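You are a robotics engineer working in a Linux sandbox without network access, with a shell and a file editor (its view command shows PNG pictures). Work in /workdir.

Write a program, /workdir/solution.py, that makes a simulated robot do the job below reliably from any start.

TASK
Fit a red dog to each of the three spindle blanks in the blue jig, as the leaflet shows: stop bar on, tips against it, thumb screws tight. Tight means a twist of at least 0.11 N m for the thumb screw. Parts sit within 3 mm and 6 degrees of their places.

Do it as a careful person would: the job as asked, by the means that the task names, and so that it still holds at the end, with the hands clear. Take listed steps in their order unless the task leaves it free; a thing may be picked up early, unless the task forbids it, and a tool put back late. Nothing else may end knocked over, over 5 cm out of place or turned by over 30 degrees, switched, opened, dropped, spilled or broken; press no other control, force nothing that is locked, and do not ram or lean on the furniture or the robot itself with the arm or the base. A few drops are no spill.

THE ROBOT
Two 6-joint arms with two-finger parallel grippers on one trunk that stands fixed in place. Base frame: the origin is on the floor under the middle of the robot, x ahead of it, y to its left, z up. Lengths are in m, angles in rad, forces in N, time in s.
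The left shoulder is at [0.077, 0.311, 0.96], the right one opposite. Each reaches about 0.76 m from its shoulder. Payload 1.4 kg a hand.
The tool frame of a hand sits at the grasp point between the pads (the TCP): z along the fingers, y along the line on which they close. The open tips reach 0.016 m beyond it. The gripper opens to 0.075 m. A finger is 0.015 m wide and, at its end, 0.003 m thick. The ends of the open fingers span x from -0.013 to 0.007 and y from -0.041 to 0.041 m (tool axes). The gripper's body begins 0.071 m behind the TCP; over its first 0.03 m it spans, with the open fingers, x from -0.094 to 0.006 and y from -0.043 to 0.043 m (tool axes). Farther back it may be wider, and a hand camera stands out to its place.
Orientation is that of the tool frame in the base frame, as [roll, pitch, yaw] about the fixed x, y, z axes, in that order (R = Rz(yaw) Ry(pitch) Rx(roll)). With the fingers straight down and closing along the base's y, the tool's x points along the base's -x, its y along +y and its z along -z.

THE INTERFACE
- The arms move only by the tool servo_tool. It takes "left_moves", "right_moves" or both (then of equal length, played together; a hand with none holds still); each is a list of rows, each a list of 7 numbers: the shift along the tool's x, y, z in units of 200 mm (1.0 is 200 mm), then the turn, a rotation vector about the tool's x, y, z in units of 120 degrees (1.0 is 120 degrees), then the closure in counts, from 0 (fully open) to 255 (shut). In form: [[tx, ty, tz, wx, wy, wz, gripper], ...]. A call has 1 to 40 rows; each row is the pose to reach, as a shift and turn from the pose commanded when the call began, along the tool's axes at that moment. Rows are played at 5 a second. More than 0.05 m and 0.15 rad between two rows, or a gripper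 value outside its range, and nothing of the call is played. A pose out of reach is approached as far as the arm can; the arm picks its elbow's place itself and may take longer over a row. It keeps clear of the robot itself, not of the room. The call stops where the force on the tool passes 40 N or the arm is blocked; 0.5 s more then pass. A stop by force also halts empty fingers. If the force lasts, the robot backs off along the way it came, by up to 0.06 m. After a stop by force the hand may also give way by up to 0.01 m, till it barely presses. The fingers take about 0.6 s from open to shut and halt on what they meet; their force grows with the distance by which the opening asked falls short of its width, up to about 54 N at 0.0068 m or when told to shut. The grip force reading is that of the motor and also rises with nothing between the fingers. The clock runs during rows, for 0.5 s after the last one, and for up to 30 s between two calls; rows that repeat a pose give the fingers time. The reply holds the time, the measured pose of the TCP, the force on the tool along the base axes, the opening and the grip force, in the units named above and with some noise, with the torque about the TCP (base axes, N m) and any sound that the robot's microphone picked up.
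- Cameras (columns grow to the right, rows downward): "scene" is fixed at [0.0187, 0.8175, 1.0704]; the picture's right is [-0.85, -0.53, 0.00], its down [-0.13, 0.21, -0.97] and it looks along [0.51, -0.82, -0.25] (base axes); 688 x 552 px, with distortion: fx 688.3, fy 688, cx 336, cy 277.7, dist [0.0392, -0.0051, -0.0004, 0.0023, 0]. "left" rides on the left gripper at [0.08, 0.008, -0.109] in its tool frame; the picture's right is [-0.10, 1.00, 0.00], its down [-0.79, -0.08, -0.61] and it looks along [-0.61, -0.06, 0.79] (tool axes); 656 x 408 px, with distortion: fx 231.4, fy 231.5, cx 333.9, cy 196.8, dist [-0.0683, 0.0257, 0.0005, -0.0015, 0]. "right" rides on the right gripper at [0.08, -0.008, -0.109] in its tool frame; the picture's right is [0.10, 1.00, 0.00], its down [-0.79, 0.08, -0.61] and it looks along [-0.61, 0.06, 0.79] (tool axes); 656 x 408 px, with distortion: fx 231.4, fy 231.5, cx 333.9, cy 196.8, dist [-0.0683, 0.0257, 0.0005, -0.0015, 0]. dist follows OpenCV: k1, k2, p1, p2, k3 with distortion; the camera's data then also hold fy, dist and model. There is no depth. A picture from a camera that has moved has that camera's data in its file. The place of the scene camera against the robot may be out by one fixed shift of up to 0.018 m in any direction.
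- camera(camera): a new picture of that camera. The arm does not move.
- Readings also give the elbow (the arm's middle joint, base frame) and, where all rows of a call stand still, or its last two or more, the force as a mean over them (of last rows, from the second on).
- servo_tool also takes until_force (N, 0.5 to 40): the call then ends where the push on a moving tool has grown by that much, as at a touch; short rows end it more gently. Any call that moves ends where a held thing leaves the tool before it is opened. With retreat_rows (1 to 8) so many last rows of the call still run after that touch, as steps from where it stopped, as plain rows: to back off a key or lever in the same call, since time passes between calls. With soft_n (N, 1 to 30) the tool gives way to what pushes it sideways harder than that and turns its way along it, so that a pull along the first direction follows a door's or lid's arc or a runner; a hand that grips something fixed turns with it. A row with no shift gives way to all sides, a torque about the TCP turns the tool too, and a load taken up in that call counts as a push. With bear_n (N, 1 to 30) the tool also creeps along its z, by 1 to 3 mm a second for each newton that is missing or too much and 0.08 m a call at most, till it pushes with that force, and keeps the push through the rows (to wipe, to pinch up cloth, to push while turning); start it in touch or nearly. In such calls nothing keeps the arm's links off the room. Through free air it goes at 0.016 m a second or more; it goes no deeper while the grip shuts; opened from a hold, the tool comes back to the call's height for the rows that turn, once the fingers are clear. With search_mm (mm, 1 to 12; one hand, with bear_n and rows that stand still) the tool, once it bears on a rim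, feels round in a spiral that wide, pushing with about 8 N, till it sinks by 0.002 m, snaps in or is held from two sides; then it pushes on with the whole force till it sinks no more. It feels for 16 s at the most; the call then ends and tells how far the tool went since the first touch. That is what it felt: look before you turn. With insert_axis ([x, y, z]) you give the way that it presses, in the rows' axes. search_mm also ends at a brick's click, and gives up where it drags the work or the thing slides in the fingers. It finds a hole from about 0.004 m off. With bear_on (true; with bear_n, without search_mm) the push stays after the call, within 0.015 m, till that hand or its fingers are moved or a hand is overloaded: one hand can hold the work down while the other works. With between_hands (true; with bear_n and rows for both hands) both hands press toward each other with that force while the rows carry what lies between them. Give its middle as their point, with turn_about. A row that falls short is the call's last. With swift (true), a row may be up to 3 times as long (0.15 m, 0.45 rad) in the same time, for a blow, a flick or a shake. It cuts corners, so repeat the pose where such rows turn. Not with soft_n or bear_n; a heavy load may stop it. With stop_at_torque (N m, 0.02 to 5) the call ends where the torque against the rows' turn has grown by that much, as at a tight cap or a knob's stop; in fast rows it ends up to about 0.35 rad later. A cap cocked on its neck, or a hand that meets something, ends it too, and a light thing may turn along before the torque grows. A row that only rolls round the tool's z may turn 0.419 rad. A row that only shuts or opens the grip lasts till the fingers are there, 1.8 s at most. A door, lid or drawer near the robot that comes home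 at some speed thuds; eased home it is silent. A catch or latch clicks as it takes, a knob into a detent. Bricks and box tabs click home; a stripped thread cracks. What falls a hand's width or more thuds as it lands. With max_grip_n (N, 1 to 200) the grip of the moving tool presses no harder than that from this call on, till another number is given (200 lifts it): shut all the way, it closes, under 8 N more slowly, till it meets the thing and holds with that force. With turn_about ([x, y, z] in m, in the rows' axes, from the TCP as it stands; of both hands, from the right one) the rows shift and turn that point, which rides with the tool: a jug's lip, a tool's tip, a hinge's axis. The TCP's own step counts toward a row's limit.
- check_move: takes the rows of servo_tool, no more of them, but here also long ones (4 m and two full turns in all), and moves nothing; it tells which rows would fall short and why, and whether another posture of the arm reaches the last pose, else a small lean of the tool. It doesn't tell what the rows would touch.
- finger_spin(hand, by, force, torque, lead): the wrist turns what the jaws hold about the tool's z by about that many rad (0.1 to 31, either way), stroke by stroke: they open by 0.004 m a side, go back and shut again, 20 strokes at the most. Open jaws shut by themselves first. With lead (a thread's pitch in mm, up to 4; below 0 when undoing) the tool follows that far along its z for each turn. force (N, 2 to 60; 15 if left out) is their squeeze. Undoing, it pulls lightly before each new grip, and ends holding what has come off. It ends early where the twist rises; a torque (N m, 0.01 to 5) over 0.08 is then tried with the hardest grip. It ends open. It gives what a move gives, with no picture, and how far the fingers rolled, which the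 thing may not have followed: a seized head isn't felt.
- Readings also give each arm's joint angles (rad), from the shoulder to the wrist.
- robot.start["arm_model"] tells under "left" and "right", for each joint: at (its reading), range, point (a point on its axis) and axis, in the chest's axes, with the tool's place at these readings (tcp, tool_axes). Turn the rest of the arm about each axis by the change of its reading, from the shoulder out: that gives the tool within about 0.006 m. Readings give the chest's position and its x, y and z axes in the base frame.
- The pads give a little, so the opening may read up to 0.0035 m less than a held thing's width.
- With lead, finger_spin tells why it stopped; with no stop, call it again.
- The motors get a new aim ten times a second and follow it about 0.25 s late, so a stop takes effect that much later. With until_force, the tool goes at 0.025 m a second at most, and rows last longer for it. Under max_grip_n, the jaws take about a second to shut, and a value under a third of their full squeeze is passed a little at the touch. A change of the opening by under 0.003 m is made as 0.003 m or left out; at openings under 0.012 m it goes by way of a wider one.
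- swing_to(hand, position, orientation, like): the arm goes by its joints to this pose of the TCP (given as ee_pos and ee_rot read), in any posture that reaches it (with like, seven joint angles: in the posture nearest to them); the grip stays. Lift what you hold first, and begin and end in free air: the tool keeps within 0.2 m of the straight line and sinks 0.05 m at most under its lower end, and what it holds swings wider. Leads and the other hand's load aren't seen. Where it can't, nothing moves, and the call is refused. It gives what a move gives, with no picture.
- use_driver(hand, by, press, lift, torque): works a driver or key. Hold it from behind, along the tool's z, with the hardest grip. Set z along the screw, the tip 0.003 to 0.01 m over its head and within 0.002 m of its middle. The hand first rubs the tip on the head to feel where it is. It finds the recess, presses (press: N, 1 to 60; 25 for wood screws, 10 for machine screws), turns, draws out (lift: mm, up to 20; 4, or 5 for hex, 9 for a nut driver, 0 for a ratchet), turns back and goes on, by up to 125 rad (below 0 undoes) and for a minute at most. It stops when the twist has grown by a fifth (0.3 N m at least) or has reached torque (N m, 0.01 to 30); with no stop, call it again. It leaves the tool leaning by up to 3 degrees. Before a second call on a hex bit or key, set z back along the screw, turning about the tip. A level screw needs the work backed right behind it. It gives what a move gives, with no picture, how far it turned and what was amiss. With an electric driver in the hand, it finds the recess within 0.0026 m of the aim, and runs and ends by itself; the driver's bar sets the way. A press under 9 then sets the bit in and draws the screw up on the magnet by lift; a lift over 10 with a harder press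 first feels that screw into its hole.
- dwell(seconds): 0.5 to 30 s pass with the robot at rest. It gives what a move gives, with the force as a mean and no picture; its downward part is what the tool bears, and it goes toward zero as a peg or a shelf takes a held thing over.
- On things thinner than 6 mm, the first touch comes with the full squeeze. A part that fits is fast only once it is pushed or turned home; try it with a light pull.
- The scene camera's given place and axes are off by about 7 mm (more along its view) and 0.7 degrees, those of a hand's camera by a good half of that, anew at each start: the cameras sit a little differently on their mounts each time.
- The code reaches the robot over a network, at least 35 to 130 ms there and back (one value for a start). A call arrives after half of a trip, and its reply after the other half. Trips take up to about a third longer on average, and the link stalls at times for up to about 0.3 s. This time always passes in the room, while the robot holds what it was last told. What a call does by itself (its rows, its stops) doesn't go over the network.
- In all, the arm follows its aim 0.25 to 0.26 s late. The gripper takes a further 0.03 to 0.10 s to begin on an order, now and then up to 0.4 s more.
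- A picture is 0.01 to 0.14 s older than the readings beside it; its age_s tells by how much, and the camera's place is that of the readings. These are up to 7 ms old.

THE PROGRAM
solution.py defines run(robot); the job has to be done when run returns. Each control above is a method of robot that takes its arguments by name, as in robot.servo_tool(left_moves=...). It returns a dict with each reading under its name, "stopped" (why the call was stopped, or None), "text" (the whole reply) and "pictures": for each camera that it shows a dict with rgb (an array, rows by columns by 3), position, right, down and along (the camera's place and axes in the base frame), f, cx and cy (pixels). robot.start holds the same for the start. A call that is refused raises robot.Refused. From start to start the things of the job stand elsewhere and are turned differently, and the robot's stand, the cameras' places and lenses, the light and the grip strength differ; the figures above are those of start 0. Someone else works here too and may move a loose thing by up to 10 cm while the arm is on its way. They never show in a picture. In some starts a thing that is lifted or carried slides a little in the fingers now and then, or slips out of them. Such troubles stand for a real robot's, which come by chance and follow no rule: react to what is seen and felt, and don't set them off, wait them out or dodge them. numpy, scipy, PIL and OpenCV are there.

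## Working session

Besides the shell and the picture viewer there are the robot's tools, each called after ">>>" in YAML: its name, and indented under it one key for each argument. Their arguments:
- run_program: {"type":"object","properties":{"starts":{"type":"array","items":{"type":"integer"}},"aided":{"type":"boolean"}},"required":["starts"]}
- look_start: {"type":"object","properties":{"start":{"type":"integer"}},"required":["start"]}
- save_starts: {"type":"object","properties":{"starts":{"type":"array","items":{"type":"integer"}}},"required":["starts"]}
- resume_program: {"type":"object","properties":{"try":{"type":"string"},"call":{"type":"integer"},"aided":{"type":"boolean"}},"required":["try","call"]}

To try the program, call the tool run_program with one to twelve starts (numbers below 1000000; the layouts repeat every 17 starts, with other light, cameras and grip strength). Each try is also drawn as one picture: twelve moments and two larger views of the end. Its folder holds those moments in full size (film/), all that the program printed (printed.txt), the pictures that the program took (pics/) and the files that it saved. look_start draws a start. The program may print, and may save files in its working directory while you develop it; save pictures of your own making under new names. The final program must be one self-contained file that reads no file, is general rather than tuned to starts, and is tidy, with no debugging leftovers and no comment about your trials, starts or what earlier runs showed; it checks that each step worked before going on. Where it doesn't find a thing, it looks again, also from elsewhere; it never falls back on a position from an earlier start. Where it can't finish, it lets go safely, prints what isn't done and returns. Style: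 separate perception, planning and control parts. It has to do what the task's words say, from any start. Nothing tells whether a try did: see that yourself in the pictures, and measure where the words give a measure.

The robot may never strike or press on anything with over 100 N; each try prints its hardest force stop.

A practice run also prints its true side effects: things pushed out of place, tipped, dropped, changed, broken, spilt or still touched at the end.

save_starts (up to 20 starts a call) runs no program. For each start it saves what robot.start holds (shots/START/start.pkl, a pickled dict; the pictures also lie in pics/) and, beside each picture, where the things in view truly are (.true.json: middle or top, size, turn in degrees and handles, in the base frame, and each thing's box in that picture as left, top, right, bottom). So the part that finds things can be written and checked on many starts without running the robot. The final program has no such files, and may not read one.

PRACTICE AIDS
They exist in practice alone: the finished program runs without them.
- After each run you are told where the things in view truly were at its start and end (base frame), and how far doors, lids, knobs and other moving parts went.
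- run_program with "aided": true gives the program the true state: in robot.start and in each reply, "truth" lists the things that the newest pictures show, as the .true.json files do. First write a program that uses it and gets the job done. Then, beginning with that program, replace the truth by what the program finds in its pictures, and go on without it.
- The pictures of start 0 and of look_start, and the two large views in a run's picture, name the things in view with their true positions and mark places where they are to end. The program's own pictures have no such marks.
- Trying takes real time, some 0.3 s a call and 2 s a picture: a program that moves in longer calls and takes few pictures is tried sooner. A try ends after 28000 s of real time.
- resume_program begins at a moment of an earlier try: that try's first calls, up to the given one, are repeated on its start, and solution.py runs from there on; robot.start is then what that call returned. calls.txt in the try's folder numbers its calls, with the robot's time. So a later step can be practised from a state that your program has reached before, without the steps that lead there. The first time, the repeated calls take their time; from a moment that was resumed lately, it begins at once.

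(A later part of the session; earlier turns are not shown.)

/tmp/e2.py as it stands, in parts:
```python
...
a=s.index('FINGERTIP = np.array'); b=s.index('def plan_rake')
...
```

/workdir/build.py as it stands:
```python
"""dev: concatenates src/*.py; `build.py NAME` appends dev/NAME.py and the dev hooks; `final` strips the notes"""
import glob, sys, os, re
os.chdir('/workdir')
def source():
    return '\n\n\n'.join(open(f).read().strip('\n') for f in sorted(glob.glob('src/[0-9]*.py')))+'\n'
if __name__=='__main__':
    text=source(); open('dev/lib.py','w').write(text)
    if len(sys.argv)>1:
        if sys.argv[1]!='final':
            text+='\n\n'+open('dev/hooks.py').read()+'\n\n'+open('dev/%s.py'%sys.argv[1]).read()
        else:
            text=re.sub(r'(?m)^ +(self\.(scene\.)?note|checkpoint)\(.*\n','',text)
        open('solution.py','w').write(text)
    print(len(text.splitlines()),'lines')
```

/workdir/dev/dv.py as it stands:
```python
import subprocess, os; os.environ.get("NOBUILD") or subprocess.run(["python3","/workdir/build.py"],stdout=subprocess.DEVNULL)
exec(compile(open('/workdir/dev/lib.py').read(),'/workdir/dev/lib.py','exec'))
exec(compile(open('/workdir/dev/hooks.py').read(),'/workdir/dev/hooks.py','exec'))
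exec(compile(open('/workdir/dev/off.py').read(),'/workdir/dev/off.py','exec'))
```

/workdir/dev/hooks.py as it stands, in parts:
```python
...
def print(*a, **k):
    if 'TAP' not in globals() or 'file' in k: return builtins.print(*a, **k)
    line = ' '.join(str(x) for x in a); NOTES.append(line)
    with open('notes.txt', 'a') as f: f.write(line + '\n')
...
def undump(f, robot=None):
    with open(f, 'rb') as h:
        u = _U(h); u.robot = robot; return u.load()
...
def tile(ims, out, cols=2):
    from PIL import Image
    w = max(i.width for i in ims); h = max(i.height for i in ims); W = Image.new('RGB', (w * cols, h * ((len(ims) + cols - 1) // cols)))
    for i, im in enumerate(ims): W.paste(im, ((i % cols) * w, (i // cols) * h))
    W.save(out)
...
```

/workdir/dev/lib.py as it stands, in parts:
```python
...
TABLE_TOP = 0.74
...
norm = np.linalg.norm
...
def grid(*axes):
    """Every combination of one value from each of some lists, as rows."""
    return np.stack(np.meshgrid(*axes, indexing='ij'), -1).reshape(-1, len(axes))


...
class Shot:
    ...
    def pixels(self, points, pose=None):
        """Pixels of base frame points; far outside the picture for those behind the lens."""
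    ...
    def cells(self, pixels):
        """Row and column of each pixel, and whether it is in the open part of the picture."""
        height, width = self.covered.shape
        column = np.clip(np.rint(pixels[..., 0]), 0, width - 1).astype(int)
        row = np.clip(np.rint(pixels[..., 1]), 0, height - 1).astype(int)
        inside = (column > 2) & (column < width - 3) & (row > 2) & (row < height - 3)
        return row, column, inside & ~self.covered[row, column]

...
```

View /tmp/a.png

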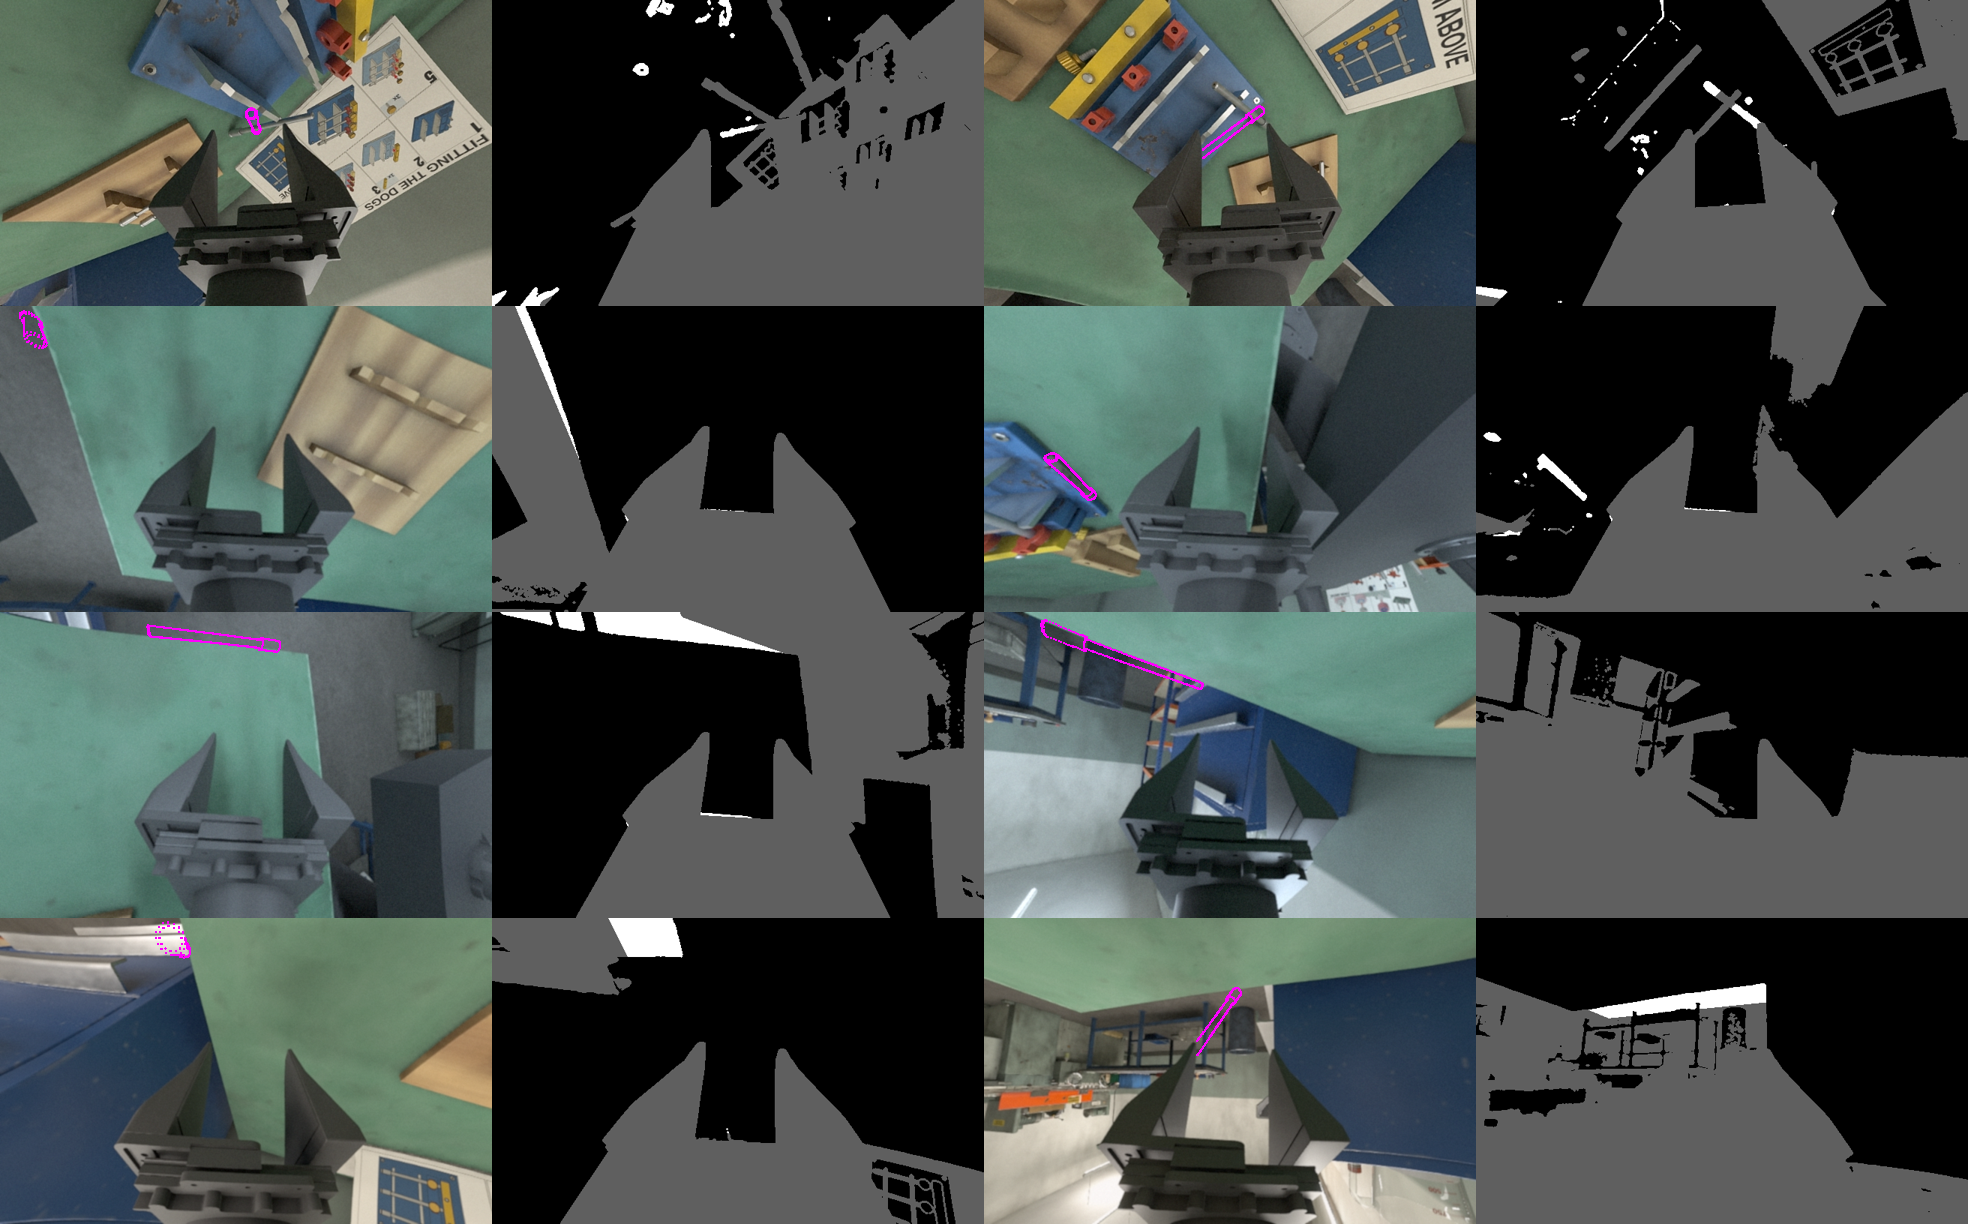

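```bash
cd /workdir; cat > /tmp/t3.py <<'EOF'
exec(open('/workdir/dev/dv.py').read())
from PIL import Image, ImageDraw
import glob
xs=np.arange(0.1,1.1,0.004); ys=np.arange(-0.8,0.95,0.004); P=grid(xs,ys,[TABLE_TOP]); ims=[]
for run in sorted(glob.glob('runs/042_*')):
    job=undump(glob.glob(run+'/ck_*finding*')[0]); acc=np.zeros((len(P),3)); w=np.zeros(len(P))
    cams=[int(l.split()[0]) for l in open(run+'/calls.txt') if l.split()[-1]=='camera']
    seen=set()
    for f in sorted(glob.glob(run+'/recognise_*.pkl')):
        for s in undump(f)[1][2]:
            if s.n in seen: continue
            seen.add(s.n); r,c,i=s.cells(s.pixels(P)); ww=i/norm(P-s.eye,axis=1)**6; acc+=s.rgb[r,c]*ww[:,None]; w+=ww
    im=Image.fromarray((255*(acc/(w[:,None]+1e-9)/255)**.8).reshape(len(xs),len(ys),3).astype('uint8')[::-1,::-1]); d=ImageDraw.Draw(im)
    px=lambda x,y:((ys[-1]-y)/0.004,(xs[-1]-x)/0.004)
    d.rectangle([*px(.95,.65),*px(.2,-.62)],outline='red'); d.rectangle([*px(.95,.62),*px(.25,-.55)],outline='yellow'); d.text((2,2),run[-7:]); ims.append(im)
tile(ims,'/tmp/a.png',4)
EOF
python3 /tmp/t3.py
```

```text
(no output)
```

View /tmp/a.png

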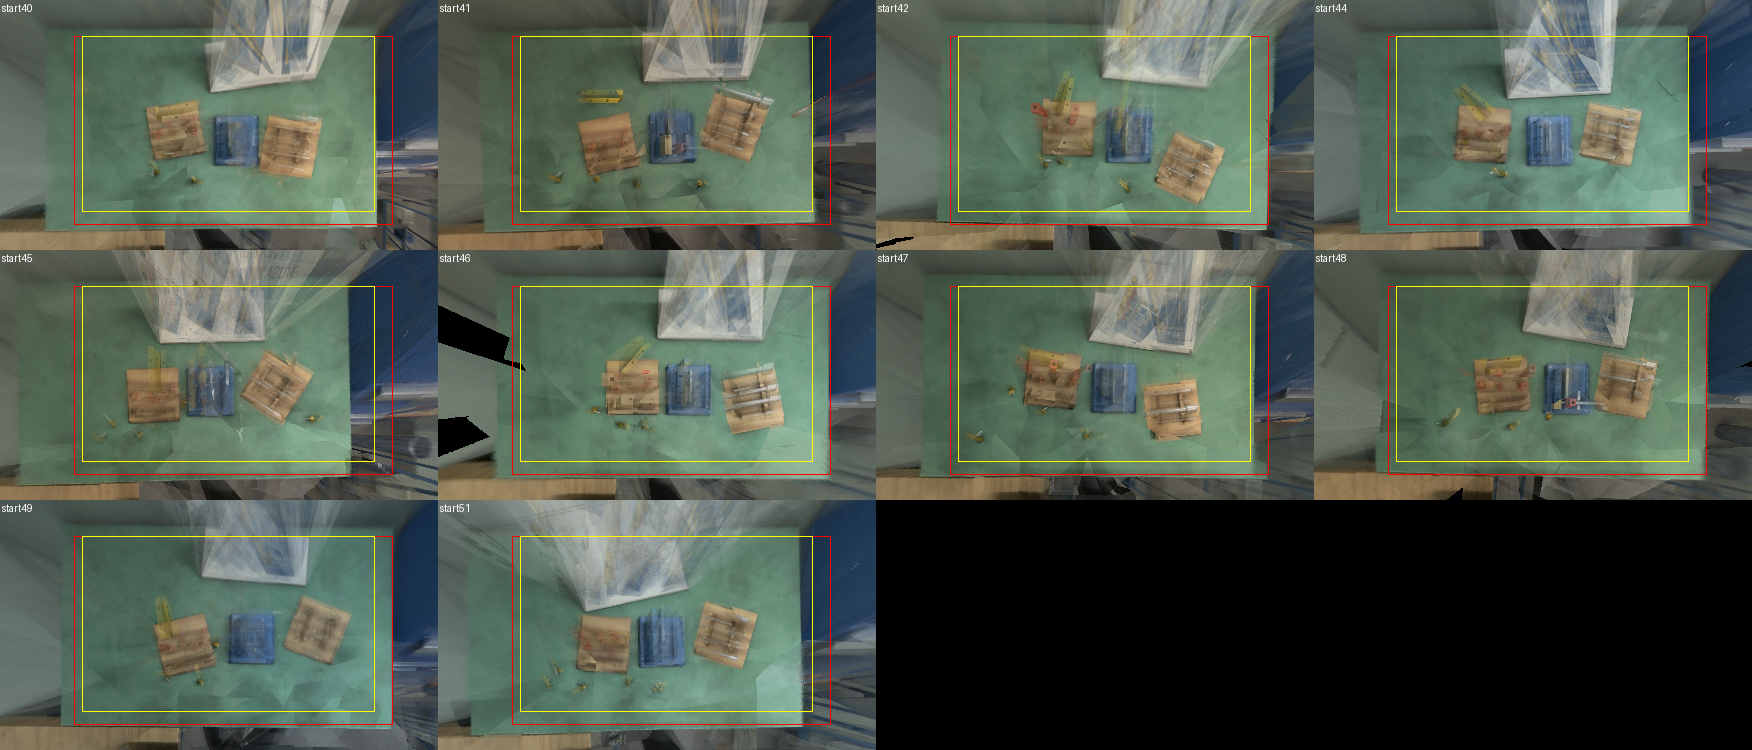

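```bash
cd /workdir; ls shots shots/11 shots/11/pics; python3 - <<'EOF'
import cv2,numpy as np
ims=[]
for n in (11,0,14):
    a=cv2.imread('/workdir/shots/%d/pics/000_scene.png'%n); b=cv2.imread('/workdir/shots/%d/pics/000_right.png'%n)
    if a is None: import glob; print(glob.glob('/workdir/shots/%d/pics/*'%n)); continue
    a=cv2.resize(a,(656,526)); ims.append(np.vstack([a,b]))
cv2.imwrite('/tmp/a.png',(255*(np.hstack(ims)/255.)**.7).astype('uint8'))
EOF
```

```text
shots:
0
1
10
11
12
13
14
15
16
2
3
4
5
6
7
8
9

shots/11:
pics
start.pkl

shots/11/pics:
000_left.json
000_left.png
000_left.true.json
000_right.json
000_right.png
000_right.true.json
000_scene.json
000_scene.png
000_scene.true.json
```

View /tmp/a.png

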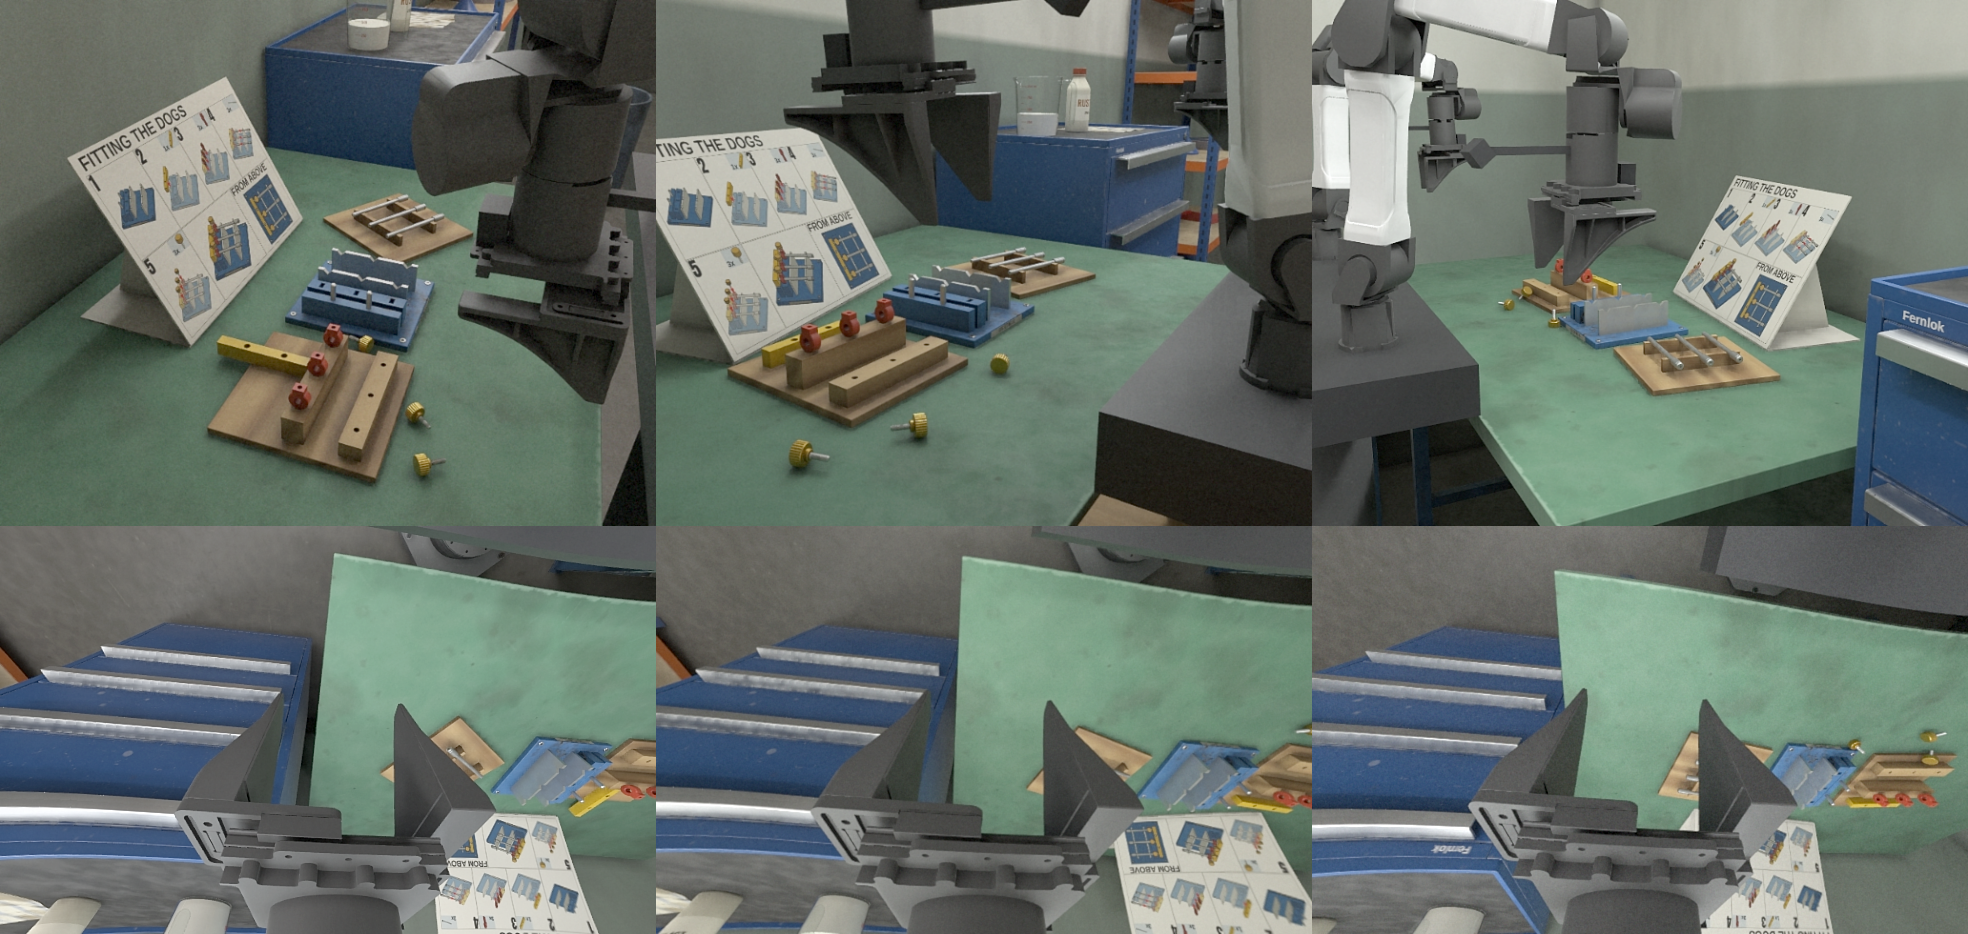

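```bash
cd /workdir && ls && wc -l src/*.py && ls runs | tail -15
```

```text
__pycache__
backup
build.py
data
dev
dump_truth.py
par.sh
pics
runs
shots
solution.py
src
start0
    37 src/00_head.py
   154 src/10_geometry.py
   422 src/20_models.py
   316 src/30_vision.py
   123 src/35_calibration.py
   463 src/40_scene.py
   134 src/50_paths.py
   491 src/55_grips.py
   203 src/60_control.py
   135 src/70_cell.py
   230 src/75_handling.py
   210 src/80_fitting.py
   172 src/90_job.py
  3090 total
037_start41
038_start41
039_start41
040_start37
041_start37
042_start40
042_start41
042_start42
042_start44
042_start45
042_start46
042_start47
042_start48
042_start49
042_start51
```

```bash
cd /workdir && cat src/0*.py src/1*.py src/2*.py 2>/dev/null | head -700
```

```text
"""Fits three carrier dogs to three spindle blanks in the setting jig.

Order of work: stop bar, dogs, blanks, thumb screws. The hand cameras locate every thing by
fitting its outline, and the jig serves as the target that calibrates them.

The parts of this file:
    Basics      geometry, the arms' kinematics, and drawings of the things and of the hands
    Perception  from pictures to the poses of the hands and of the things
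    Planning    clear routes, viewpoints, grips and strokes; nothing here moves the robot
    Control     the arms' motions, and the skills that are made of them
    The job     the steps in their order, and what is done after a setback

Lengths are in metres and angles in radians, except in the drawings of the things (mm).
A pose is a 4 x 4 matrix in the base frame; a twist is a rotation vector and a shift.
"""
import contextlib
import copy
import functools
import itertools
from dataclasses import dataclass

import cv2
import numpy as np
from scipy.spatial import ConvexHull, cKDTree
from scipy.spatial.transform import Rotation

MM = 0.001
DEG = np.pi / 180
X, Y, Z = np.eye(3)
SIDES = ('left', 'right')
TABLE_TOP = 0.74
inv = np.linalg.inv
norm = np.linalg.norm


class Setback(Exception):
    """A step did not work out."""
# ======================================================================================
# Basics: geometry and kinematics
# ======================================================================================

def unit(v):
    v = np.asarray(v, float)
    return v / (norm(v, axis=-1, keepdims=True) + 1e-12)


def across(axis):
    """Two unit vectors square to an axis and to each other."""
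    first = unit(np.cross(axis, np.eye(3)[np.argmin(np.abs(axis))]))
    return first, np.cross(unit(axis), first)


def shift(vector):
    """The pose of a shift, or the poses of many."""
    vector = np.asarray(vector, float)
    pose = np.tile(np.eye(4), vector.shape[:-1] + (1, 1))
    pose[..., :3, 3] = vector
    return pose


def turn(axis, angle=1.0):
    """The pose of a turn about an axis through the origin, or the poses of many."""
    vector = np.asarray(angle, float)[..., None] * np.asarray(axis, float)
    pose = np.tile(np.eye(4), vector.shape[:-1] + (1, 1))
    matrices = Rotation.from_rotvec(vector.reshape(-1, 3)).as_matrix()
    pose[..., :3, :3] = matrices.reshape(vector.shape[:-1] + (3, 3))
    return pose


def carry(pose, points):
    """Points of a pose's own frame, in the frame that the pose is given in."""
    return np.asarray(points, float) @ pose[:3, :3].T + pose[:3, 3]


def carry_all(poses, points):
    """Points as each of many poses carries them."""
    return points @ np.swapaxes(poses[:, :3, :3], 1, 2) + poses[:, None, :3, 3]


def nudge(pose, twist):
    """Turns a pose about its own origin and shifts it, both along the base axes."""
    moved = turn(twist[:3]) @ pose
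    moved[:3, 3] = pose[:3, 3] + twist[3:]
    return moved


def swivel(pose, point, spin):
    """Turns a pose about a point of the base frame."""
    return shift(point) @ turn(spin) @ shift(-point) @ pose


def twist_between(start, end):
    """The twist that nudges one pose, or many, to others."""
    change = end[..., :3, :3] @ np.swapaxes(start[..., :3, :3], -1, -2)
    spin = Rotation.from_matrix(change.reshape(-1, 3, 3)).as_rotvec().reshape(change.shape[:-1])
    return np.concatenate([spin, end[..., :3, 3] - start[..., :3, 3]], -1)


def angle_between(a, b):
    return np.arccos(np.clip(np.sum(unit(a) * unit(b), axis=-1), -1, 1))


def heading(vector):
    """The angle of a vector about z."""
    return np.arctan2(vector[..., 1], vector[..., 0])


def grid(*axes):
    """Every combination of one value from each of some lists, as rows."""
    return np.stack(np.meshgrid(*axes, indexing='ij'), -1).reshape(-1, len(axes))


FINGERS_DOWN = turn(Y, np.pi)

# The arm's build: link lengths, joint ranges, and each link's mass (kg) and centre of mass.
UPPER_ARM, FOREARM = 0.264, np.hypot(0.245, 0.06)
ELBOW_STRAIGHT = np.pi / 2 - np.arctan2(0.245, 0.06)
WRIST_DROP = 0.074
WRIST_TO_TCP = np.array([-0.044, 0, -0.1663])
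JOINT_LOW = np.array([-2.583, -1.535, ELBOW_STRAIGHT, -1.535, 0.035, -2.059])
JOINT_HIGH = np.array([3.019, 2.059, 3.054, 1.535, 3.106, 2.059])
LINK_MASSES = ((1.2, (0, 0, 0.13)), (0.9, (0.12, 0, 0.05)), (0.45, (0, 0, -0.05)),
               (0.4, (0, 0, -0.02)), (0.75, (-0.035, 0, -0.1)))


def mirror(side):
    return 1 if side == 'left' else -1


class Chain:
    """The kinematics of one arm on a trunk that may stand a little askew."""

    def __init__(self, side, trunk=np.eye(4), offsets=np.zeros(6)):
        self.sign, self.offsets = mirror(side), offsets
        self.base = shift(0.96 * Z) @ trunk @ shift([0.06, 0.3 * self.sign, 0])

    def moved(self, pose):
        """The same arm with its base carried by a pose."""
        chain = copy.copy(self)
        chain.base = pose @ self.base
        return chain

    def links(self, joints):
        """Poses of shoulder, elbow, forearm end, wrist and tool."""
        q = np.moveaxis(np.asarray(joints, float), -1, 0)
        shoulder = self.base @ turn(Z, -self.sign * q[0]) @ shift(0.02 * X) @ turn(Y, q[1])
        elbow = shoulder @ shift(UPPER_ARM * Z) @ turn(Y, q[2] - np.pi / 2)
        forearm = elbow @ shift([0.245, 0, 0.06]) @ turn(Y, q[3] - np.pi / 2)
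        wrist = forearm @ shift(-WRIST_DROP * Z) @ turn(X, self.sign * (q[4] - np.pi / 2))
        tool = wrist @ turn(Z, self.sign * q[5]) @ shift(WRIST_TO_TCP) @ FINGERS_DOWN
        return shoulder, elbow, forearm, wrist, tool

    def tool(self, joints):
        return self.links(joints)[-1]

    def joints(self, pose):
        """Joint angles that give a tool pose (or many); not a number where it is out of reach."""
        hand = inv(self.base) @ pose @ FINGERS_DOWN
        wrist = hand[..., :3, 3] - hand[..., :3, :3] @ WRIST_TO_TCP
        bearing = heading(wrist)
        local = turn(Z, -bearing) @ hand
        swing = np.arcsin(np.clip(-local[..., 1, 2], -1, 1))
        pitch = np.arctan2(local[..., 0, 2], local[..., 2, 2])
        roll = np.arctan2(local[..., 1, 0], local[..., 1, 1])
        out = np.hypot(wrist[..., 0], wrist[..., 1]) - 0.02 + WRIST_DROP * np.sin(pitch)
        up = wrist[..., 2] + WRIST_DROP * np.cos(pitch)
        cosine = (out ** 2 + up ** 2 - UPPER_ARM ** 2 - FOREARM ** 2) / (2 * UPPER_ARM * FOREARM)
        bend = np.arccos(np.where(np.abs(cosine) <= 1, cosine, np.nan))
        lean = np.arctan2(out, up) - np.arctan2(FOREARM * np.sin(bend),
                                                UPPER_ARM + FOREARM * np.cos(bend))
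        elbow = bend + ELBOW_STRAIGHT
        return np.stack([-self.sign * bearing, lean, elbow, pitch - lean - elbow + np.pi,
                         self.sign * swing + np.pi / 2, self.sign * roll], -1)

    def room(self, joints):
        """How far the joints are from their limits and the elbow is from straight."""
        room = np.minimum(joints - self.offsets - JOINT_LOW, JOINT_HIGH + self.offsets - joints)
        room[..., 2] -= 0.4
        return np.nan_to_num(room.min(-1), nan=-1.0)

    def jacobian(self, joints):
        """The tool's twist per radian of each joint, a row to a joint."""
        tools = self.tool(np.asarray(joints)[..., None, :] + 1e-5 * np.eye(7, 6))
        return twist_between(tools[..., 6:, :, :], tools[..., :6, :, :]) / 1e-5

    def weight_torques(self, joints):
        """Roughly the torques that the arm's own weight puts on its joints."""
        links = self.links(np.asarray(joints)[..., None, :] + 1e-4 * np.eye(7, 6))
        energy = sum(9.8 * mass * (link @ (*middle, 1))[..., 2]
                     for link, (mass, middle) in zip(links, LINK_MASSES))
        return (energy[..., 6:] - energy[..., :6]) / 1e-4
# ======================================================================================
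# Basics: drawings of the things and of the hands
# ======================================================================================

class Shape:
    """A drawing made in mm and kept in m: edges for the cameras, convex solids for clearance.

    An edge point with a radius stands for the flank of a cylinder around that point.
    """

    def __init__(self, step):
        self.step = step
        self.strokes, self.solids, self.corners, self.colours = [], [], [], []

    def stroke(self, points, directions, radius=0.0):
        """Adds one edge, as points with their directions."""
        number = np.full(len(points), len(self.strokes))
        self.strokes.append((points * MM, np.broadcast_to(directions, points.shape),
                             np.full(len(points), radius * MM), number))

    def line(self, start, end, radius=0.0):
        start, end = np.array(start, float), np.array(end, float)
        count = max(1, round(norm(end - start) / self.step))
        share = (np.arange(count)[:, None] + 0.5) / count
        self.stroke(start + share * (end - start), unit(end - start), radius)

    def chain(self, points, closed=True):
        for k in range(len(points) - (not closed)):
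            self.line(points[k], points[(k + 1) % len(points)])

    def arc(self, centre, plane, radius, first=0.0, last=2 * np.pi):
        count = max(8, round((last - first) * radius / self.step))
        angle = first + (np.arange(count)[:, None] + 0.5) * (last - first) / count
        u, v = plane
        self.stroke(centre + radius * (np.cos(angle) * u + np.sin(angle) * v),
                    np.cos(angle) * v - np.sin(angle) * u)

    def solid(self, points, colour=None):
        """Adds the convex hull of some points, without any edges."""
        hull = ConvexHull(np.array(points, float))
        self.solids.append(np.unique(hull.equations.round(5), axis=0) * [1, 1, 1, MM])
        self.corners.append(hull.points[hull.vertices] * MM)
        self.colours.append(colour)

    def prism(self, outline, offset, foot=True):
        """The edges of an outline swept along an offset; foot tells whether its start shows."""
        near = np.array(outline, float)
        if foot:
            self.chain(near)
        self.chain(near + offset)
        for corner in near:
            self.line(corner, corner + offset)

    def box(self, x, y, z, foot=False, colour=None):
        outline = [(x[i], y[j], z[0]) for i, j in ((0, 0), (1, 0), (1, 1), (0, 1))]
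        self.prism(outline, (z[1] - z[0]) * Z, foot)
        self.solid(grid(x, y, z), colour)

    def cylinder(self, start, end, radius, colour=None):
        """Adds a round solid, without any edges."""
        u, v = across(np.subtract(end, start))
        angle = np.arange(16)[:, None] * np.pi / 8
        rim = radius * (np.cos(angle) * u + np.sin(angle) * v)
        self.solid(np.r_[start + rim, end + rim], colour)

    def rod(self, start, end, radius, rims=(True, True), colour=None):
        """A cylinder with its two flanks, and with those of its rims that show."""
        for flank in (radius, -radius):
            self.line(start, end, flank)
        for drawn, centre in zip(rims, (start, end)):
            if drawn:
                self.arc(centre, across(np.subtract(end, start)), radius)
        self.cylinder(start, end, radius, colour)

    def notched_plate(self, place, thickness, half_length, foot, top, pitch, half_width, depth):
        """An upright plate with three V notches; place maps (along, through, up) to a point."""
        crest = [(-half_length, top)]
        for middle in (-pitch, 0, pitch):
            crest += [(middle - half_width, top), (middle, top - depth), (middle + half_width, top)]
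        crest += [(half_length, top)]
        outline = [(-half_length, foot)] + crest + [(half_length, foot)]
        self.prism([place(a, 0, up) for a, up in outline],
                   np.subtract(place(0, thickness, 0), place(0, 0, 0)))
        for k in range(0, 12, 3):
            tooth = crest[max(k - 1, 0):k + 3]
            tooth += [(tooth[0][0], 0), (tooth[-1][0], 0)]
            self.solid([place(a, t, up) for a, up in tooth for t in (0, thickness)])

    def finish(self):
        """Gathers the edges into arrays and works out the bounds."""
        if self.strokes:
            self.points, self.directions, self.radii, self.numbers = (
                np.concatenate(column) for column in zip(*self.strokes))
        self.spheres = [(c.mean(0), norm(c - c.mean(0), axis=1).max()) for c in self.corners]
        every = np.concatenate(self.corners)
        self.low, self.high = every.min(0), every.max(0)
        self.middle, self.size = (self.low + self.high) / 2, norm(self.high - self.low) / 2
        return self

    def skin(self, spacing):
        """Points spread over the faces of the solids, and the solid that each lies on."""
        points, owners = [], []
        for number, corners in enumerate(self.corners):
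            spread = []
            for a, b, c in corners[ConvexHull(corners).simplices]:
                count = int(max(norm(b - a), norm(c - a), norm(c - b)) / spacing * 2) + 1
                shares = grid(*[np.linspace(0, 1, count + 1)] * 2)
                spread.append(a + shares[shares.sum(1) < 1.001] @ [b - a, c - a])
            spread = np.concatenate(spread)
            kept = np.unique((spread / spacing).round(), axis=0, return_index=True)[1]
            points.append(np.r_[corners, spread[kept]])
            owners.append(np.full(len(points[-1]), number))
        return np.concatenate(points), np.concatenate(owners)

    def edge_points(self, eye, chosen=slice(None)):
        """Where the edges lie for an eye at a point of the shape's frame."""
        points, directions = self.points[chosen], self.directions[chosen]
        radii = self.radii[chosen, None]
        sight = eye - points
        sight -= directions * np.sum(sight * directions, axis=1, keepdims=True)
        sine = np.clip(np.abs(radii) / (norm(sight, axis=1, keepdims=True) + 1e-9), 0, 1)
        sight = unit(sight)
        return (points + radii * np.sqrt(1 - sine ** 2) * np.cross(directions, sight)
                + np.abs(radii) * sine * sight)

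    def hides(self, eye, points, swell):
        """Which points the solids hide from an eye, all in the shape's frame."""
        hidden = np.zeros(len(points), bool)
        rays = points - eye
        lengths = norm(rays, axis=1) + 1e-9
        for planes, (centre, radius) in zip(self.solids, self.spheres):
            along = np.clip(rays @ (centre - eye) / lengths ** 2, 0, 1)
            near = np.nonzero(norm(eye + along[:, None] * rays - centre, axis=1)
                              < radius + abs(swell))[0]
            if len(near):
                slope = rays[near] @ planes[:, :3].T
                slope[slope == 0] = 1e-12
                crossing = (swell - planes[:, :3] @ eye - planes[:, 3]) / slope
                enters = np.where(slope < 0, crossing, 0).max(1)
                leaves = np.where(slope > 0, crossing, 1).min(1)
                hidden[near] |= np.maximum(enters, 0) < np.minimum(leaves, 1)
        return hidden

    def distances(self, points, limit):
        """Distance of each point from the solids, up to a limit; below zero inside."""
        result = np.full(len(points), limit)
        near = np.nonzero(((points > self.low - limit) & (points < self.high + limit)).all(1))[0]
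        if len(near):
            for planes in self.solids:
                outside = (points[near] @ planes[:, :3].T + planes[:, 3]).max(1)
                result[near] = np.minimum(result[near], outside)
        return result


# Measures of the jig, the boards and the parts, in mm.
SLOT_X = (55.0, 0.0, -55.0)
SLOT_TOP, PIN_BLOCK_TOP, PIN_TOP, BORE_HEIGHT, BLANK_HEIGHT = 47.0, 44.0, 72.5, 59.1, 58.2
PIN_X, PIN_Y = 27.5, 26.0
BOARD_TOP, DOG_RAIL_TOP, SCREW_RAIL_TOP = 10.0, 46.0, 32.0
RAIL_X = (60.0, 0.0, -60.0)
RACK_Y, RACK_HEIGHT = (-50.0, 0.0, 50.0), 30.0
DOG_TOP, DOG_TAIL, DOG_ON_EDGE = 16.4, 45.0, 78.3 * DEG
HEAD_RADIUS, HEAD_HEIGHT, COLLAR_END, SCREW_LENGTH = 11.0, 11.0, 15.4, 34.6
BLANK_LENGTH, BLANK_COLLAR = 140.0, 115.0
LEVEL = (X, Y)


def draw_jig():
    """Origin on the table under the middle slot; x along the slots, y toward the pins."""
    shape = Shape(2.5)
    shape.box((-94.4, 94.4), (-127.5, 51.3), (0, 11.6), colour='blue')
    shape.box((-74.9, 74.9), (-11.05, 11.05), (11.6, SLOT_TOP), colour='blue')
    shape.box((-74.9, 74.9), (18.1, 33.7), (11.6, PIN_BLOCK_TOP), colour='blue')
    for x in SLOT_X:
        shape.chain([(x + 3.33 * i, 6.28 * j, SLOT_TOP)
                     for i, j in ((-1, -1), (1, -1), (1, 1), (-1, 1))])
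    for x in (-PIN_X, PIN_X):
        shape.rod((x, PIN_Y, PIN_BLOCK_TOP), (x, PIN_Y, PIN_TOP - 1.6), 4, (False, True))
        shape.arc((x, PIN_Y, PIN_TOP), LEVEL, 2.5)
    for face in (-30.1, -92.15):
        shape.notched_plate(lambda a, t, up: (a, face + t, up), 6.25, 71.1, 11.6, 59.7,
                            SLOT_X[0], 6.94, 7.1)
    for x, y in grid((-85.15, 85.15), (-118.25, 42.05)):
        shape.arc((x, y, 14), LEVEL, 4.36)
    return shape.finish()


def draw_dog_board(stocked):
    """Origin on the table under the middle dog; x along the rails."""
    shape = Shape(3)
    for x in RAIL_X if stocked else ():
        bore = np.array([x, 0, DOG_RAIL_TOP + 12])
        shape.rod(bore - 5.9 * X, bore + 5.9 * X, 12.1, colour='red')
    shape.box((-100, 100), (-105, 105), (0, BOARD_TOP), colour='wood')
    shape.box((-85, 85), (-14, 14), (BOARD_TOP, DOG_RAIL_TOP), colour='wood')
    shape.box((-85, 85), (-84, -56), (BOARD_TOP, SCREW_RAIL_TOP), colour='wood')
    for x in RAIL_X:
        shape.arc((x, -70, SCREW_RAIL_TOP), LEVEL, 3.4)
    return shape.finish()


def draw_blank_board(stocked):
    """Origin on the table under the middle blank; x along the blanks, toward their collars."""
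    shape = Shape(3)
    for y in RACK_Y if stocked else ():
        tip = np.array([-BLANK_LENGTH / 2, y, RACK_HEIGHT])
        shape.rod(tip, tip + BLANK_COLLAR * X, 4, (True, False), 'steel')
        shape.rod(tip + BLANK_COLLAR * X, tip + BLANK_LENGTH * X, 5.8, colour='steel')
    shape.box((-100, 100), (-105, 105), (0, BOARD_TOP), colour='wood')
    for face in (-54, 30):
        shape.notched_plate(lambda a, t, up: (face + t, a, up), 8, 66, BOARD_TOP, 31.4,
                            RACK_Y[2], 6.9, 7.0)
    return shape.finish()


def draw_leaflet():
    """Origin on the table under the middle of the sheet's lower edge; x away from the reader."""
    shape = Shape(6)
    sheet = [(0, -210, 2), (0, 210, 2), (138, 210, 265), (138, -210, 265)]
    shape.chain(sheet)
    shape.solid(sheet + [(4, -210, 0), (4, 210, 0), (190, -210, 0), (190, 210, 0)], 'white')
    return shape.finish()


def draw_bar():
    """Origin in the middle; y along the bar, z along its holes."""
    shape = Shape(2)
    shape.box((-8, 8), (-70, 70), (-11, 11), foot=True, colour='yellow')
    for y, z in grid((-PIN_X, PIN_X), (-11, 11)):
        shape.arc((0, y, z), LEVEL, 4.27)
    return shape.finish()


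def draw_dog():
    """Origin in the bore; x along the bore, z toward the threaded hole."""
    shape = Shape(1)
    half, radius, boss, tail = 5.9, 12.1, 7.05, 3.0
    upper, lower = np.arccos(boss / radius), np.arccos(tail / radius)
    for x in (-half, half):
        shape.arc((x, 0, 0), (Y, Z), radius, -lower, upper)
        shape.arc((x, 0, 0), (Y, Z), radius, np.pi - upper, np.pi + lower)
        shape.arc((x, 0, 0), (Y, Z), 4.3)
        for sign in (-1, 1):
            shape.line((x, sign * boss, radius * np.sin(upper)), (x, sign * boss, DOG_TOP))
            shape.line((x, sign * tail, -radius * np.sin(lower)), (x, sign * tail, -DOG_TAIL))
    shape.rod((-half, 0, 0), (half, 0, 0), radius, (False, False), 'red')
    for width, z in ((boss, DOG_TOP), (tail, -DOG_TAIL)):
        shape.chain([(i * half, j * width, z) for i, j in ((-1, -1), (1, -1), (1, 1), (-1, 1))])
        shape.solid(grid((-half, half), (-width, width), (0, z)), 'red')
    shape.arc((0, 0, DOG_TOP), LEVEL, 2.8)
    return shape.finish()


def draw_blank():
    """Origin in the middle; z from the tip toward the collar."""
    shape = Shape(1.5)
    half = BLANK_LENGTH / 2
    shape.rod((1 - half) * Z, (BLANK_COLLAR - half) * Z, 4, (True, False), 'steel')
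    shape.rod((BLANK_COLLAR - half) * Z, (half - 1.4) * Z, 5.8, colour='steel')
    for end, chamfer, radius in ((-half, -1, 3), (half, 1.4, 4.4)):
        shape.arc(end * Z, LEVEL, radius)
        shape.cylinder((end - chamfer) * Z, end * Z, radius, 'steel')
    return shape.finish()


def draw_screw():
    """Origin in the middle of the head; z from the tip toward the head."""
    shape = Shape(1)
    top = HEAD_HEIGHT / 2
    shape.rod(top * Z, -top * Z, HEAD_RADIUS, colour='yellow')
    shape.rod(-top * Z, (top - COLLAR_END) * Z, 5.2, (False, True), 'yellow')
    shape.rod((top - COLLAR_END) * Z, (top - SCREW_LENGTH) * Z, 2.5, (False, True), 'steel')
    return shape.finish()


def draw_furniture():
    """The table, the robot's own stand and the cabinet to its right, in the base frame."""
    shape = Shape(10)
    shape.solid(grid((150, 1200), (-900, 900), (600, TABLE_TOP / MM)))
    shape.solid(grid((-200, 150), (-450, 450), (600, 930)))
    shape.solid(grid((430, 1200), (-1200, -560), (600, 1100)))
    return shape.finish()


def draw_worktop():
    """The part of the table's top on which things are looked for, in the base frame."""
    shape = Shape(10)
    shape.solid(grid((200, 950), (-620, 650), (TABLE_TOP / MM - 1, TABLE_TOP / MM)))
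    return shape.finish()


def draw_unknown():
    """Where things may stand before the table has been surveyed, in the base frame."""
    shape = Shape(10)
    shape.solid(grid((150, 1200), (-900, 900), (600, 785)))
    shape.solid([(x, y, z) for x, z in ((680, 740), (800, 1010), (1200, 740), (1200, 1010))
                 for y in (-900, 900)])
    return shape.finish()


# Rows of z, back edge x, inner face y and outer face y, measured from the pad.
FINGER_PROFILE = np.array([(16, -3, 0, 3.2), (4, -16.7, 0.4, 5.2), (-8, -26.9, 0.9, 6.9),
                           (-30, -45.4, 2, 15.4), (-48, -62, 2.8, 22.6), (-66, -94, 3.7, 25)])


def draw_finger(sign):
    """One finger in the tool frame, with the gripper shut."""
    shape = Shape(1.2)
    z, back, inner, outer = FINGER_PROFILE.T
    front = 6.8 + (16 - z) * 0.01
    shape.chain(np.c_[front, sign * outer, z][:5], closed=False)
    shape.chain(np.c_[back, sign * (inner - 0.2), z][:4], closed=False)
    shape.chain(np.c_[front, sign * (inner - 0.2), z][1:], closed=False)
    shape.line((front[0], sign * 0.7, z[0]), (front[0], sign * 2.7, z[0]))
    shape.line((front[0] - 1, 0, z[0]), (back[0], 0, z[0]))
    rings = [[(front[k], sign * inner[k], z[k]), (front[k], sign * outer[k], z[k]),
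              (back[k], sign * inner[k], z[k]), (back[k], sign * max(3, 0.6 * outer[k]), z[k])]
             for k in range(len(z))]
    for upper, lower in zip(rings, rings[1:]):
        shape.solid(upper + lower)
    return shape.finish()


def draw_hand():
    """The gripper's body and the wrist, in the tool frame."""
    shape = Shape(5)
    shape.solid(grid((-94, 7), (-50, 50), (-101, -64)))
    shape.cylinder((-44, 0, -101), (-44, 0, -200), 38)
    return shape.finish()


CAMERA_SEAT = np.array([80, 0, -109])


def draw_camera():
    """The hand camera and its stalk, in the tool frame."""
    shape = Shape(5)
    shape.solid(carry(turn(Y, -37.6 * DEG), grid((-15, 15), (-23, 23), (-28, 2))) + CAMERA_SEAT)
    shape.cylinder((85, 0, -118), (-10, 0, -125), 9)
    return shape.finish()


def draw_link(*points):
    """A link of the arm, as a thick tube through some points."""
    shape = Shape(10)
    for start, end in zip(points, points[1:]):
        shape.cylinder(start, end, 42)
    return shape.finish()


SHAPES = {'jig': draw_jig(), 'dog board': draw_dog_board(False),
          'full dog board': draw_dog_board(True), 'blank board': draw_blank_board(False),
          'full blank board': draw_blank_board(True),
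          'leaflet': draw_leaflet(), 'bar': draw_bar(), 'dog': draw_dog(), 'blank': draw_blank(),
          'screw': draw_screw(), 'furniture': draw_furniture(), 'hand': draw_hand(),
          'camera': draw_camera(), 'finger+': draw_finger(1), 'finger-': draw_finger(-1),
          'worktop': draw_worktop(), 'unknown': draw_unknown(),
          'upper arm': draw_link((0, 0, 0), (0, 0, 290)),
          'forearm': draw_link((-30, 0, 0), (50, 0, 60), (280, 0, 60)),
          'wrist': draw_link((0, 0, 20), (0, 0, -100))}
SKINS = {kind: SHAPES[kind].skin(spacing * MM) for kind, spacing in (
    ('bar', 4), ('dog', 3), ('blank', 3), ('screw', 2.5), ('finger+', 4), ('finger-', 4),
    ('hand', 12), ('camera', 8), ('jig', 12), ('dog board', 12), ('blank board', 12),
    ('full dog board', 12), ('full blank board', 12),
    ('leaflet', 30), ('worktop', 30), ('upper arm', 40), ('forearm', 30), ('wrist', 20))}


@dataclass(eq=False)
class Thing:
    """A drawing at a pose; a part is seated once it is known to be in its place on the jig."""
    kind: str
    pose: np.ndarray
    seated: bool = False

    @property
    def shape(self):
        return SHAPES[self.kind]

    @property
    def middle(self):
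        return carry(self.pose, self.shape.middle)

    @property
    def lengthwise(self):
        """The direction in which the thing is longest."""
        return self.pose[:3, np.argmax(self.shape.high - self.shape.low)]

    def at(self, pose):
        return Thing(self.kind, pose)


def hand_things(pose, gap):
    """Fingers, body and camera of a hand at a tool pose."""
    return [Thing('finger+', pose @ shift(gap / 2 * Y)),
            Thing('finger-', pose @ shift(-gap / 2 * Y)),
            Thing('hand', pose), Thing('camera', pose)]


def arm_things(chain, joints, gap):
    """The hand and the links of an arm in a posture."""
    *links, _, tool = chain.links(joints)
    return hand_things(tool, gap) + [Thing(kind, pose) for kind, pose
                                     in zip(('upper arm', 'forearm', 'wrist'), links)]


FURNITURE, WORKTOP = Thing('furniture', np.eye(4)), Thing('worktop', np.eye(4))


def skin_of(things):
    """Points on the faces of some things, in the base frame."""
    return np.concatenate([carry(thing.pose, SKINS[thing.kind][0]) for thing in things])


def distances(points, things, limit):
    """The distance of each point from the nearest of some things, up to a limit."""
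    low, high = points.min(0) - limit, points.max(0) + limit
    least = np.full(len(points), limit)
    for thing in things:
        middle = thing.middle
        if norm(middle - np.clip(middle, low, high)) < thing.shape.size:
            least = np.minimum(least, thing.shape.distances(carry(inv(thing.pose), points), limit))
    return least
```

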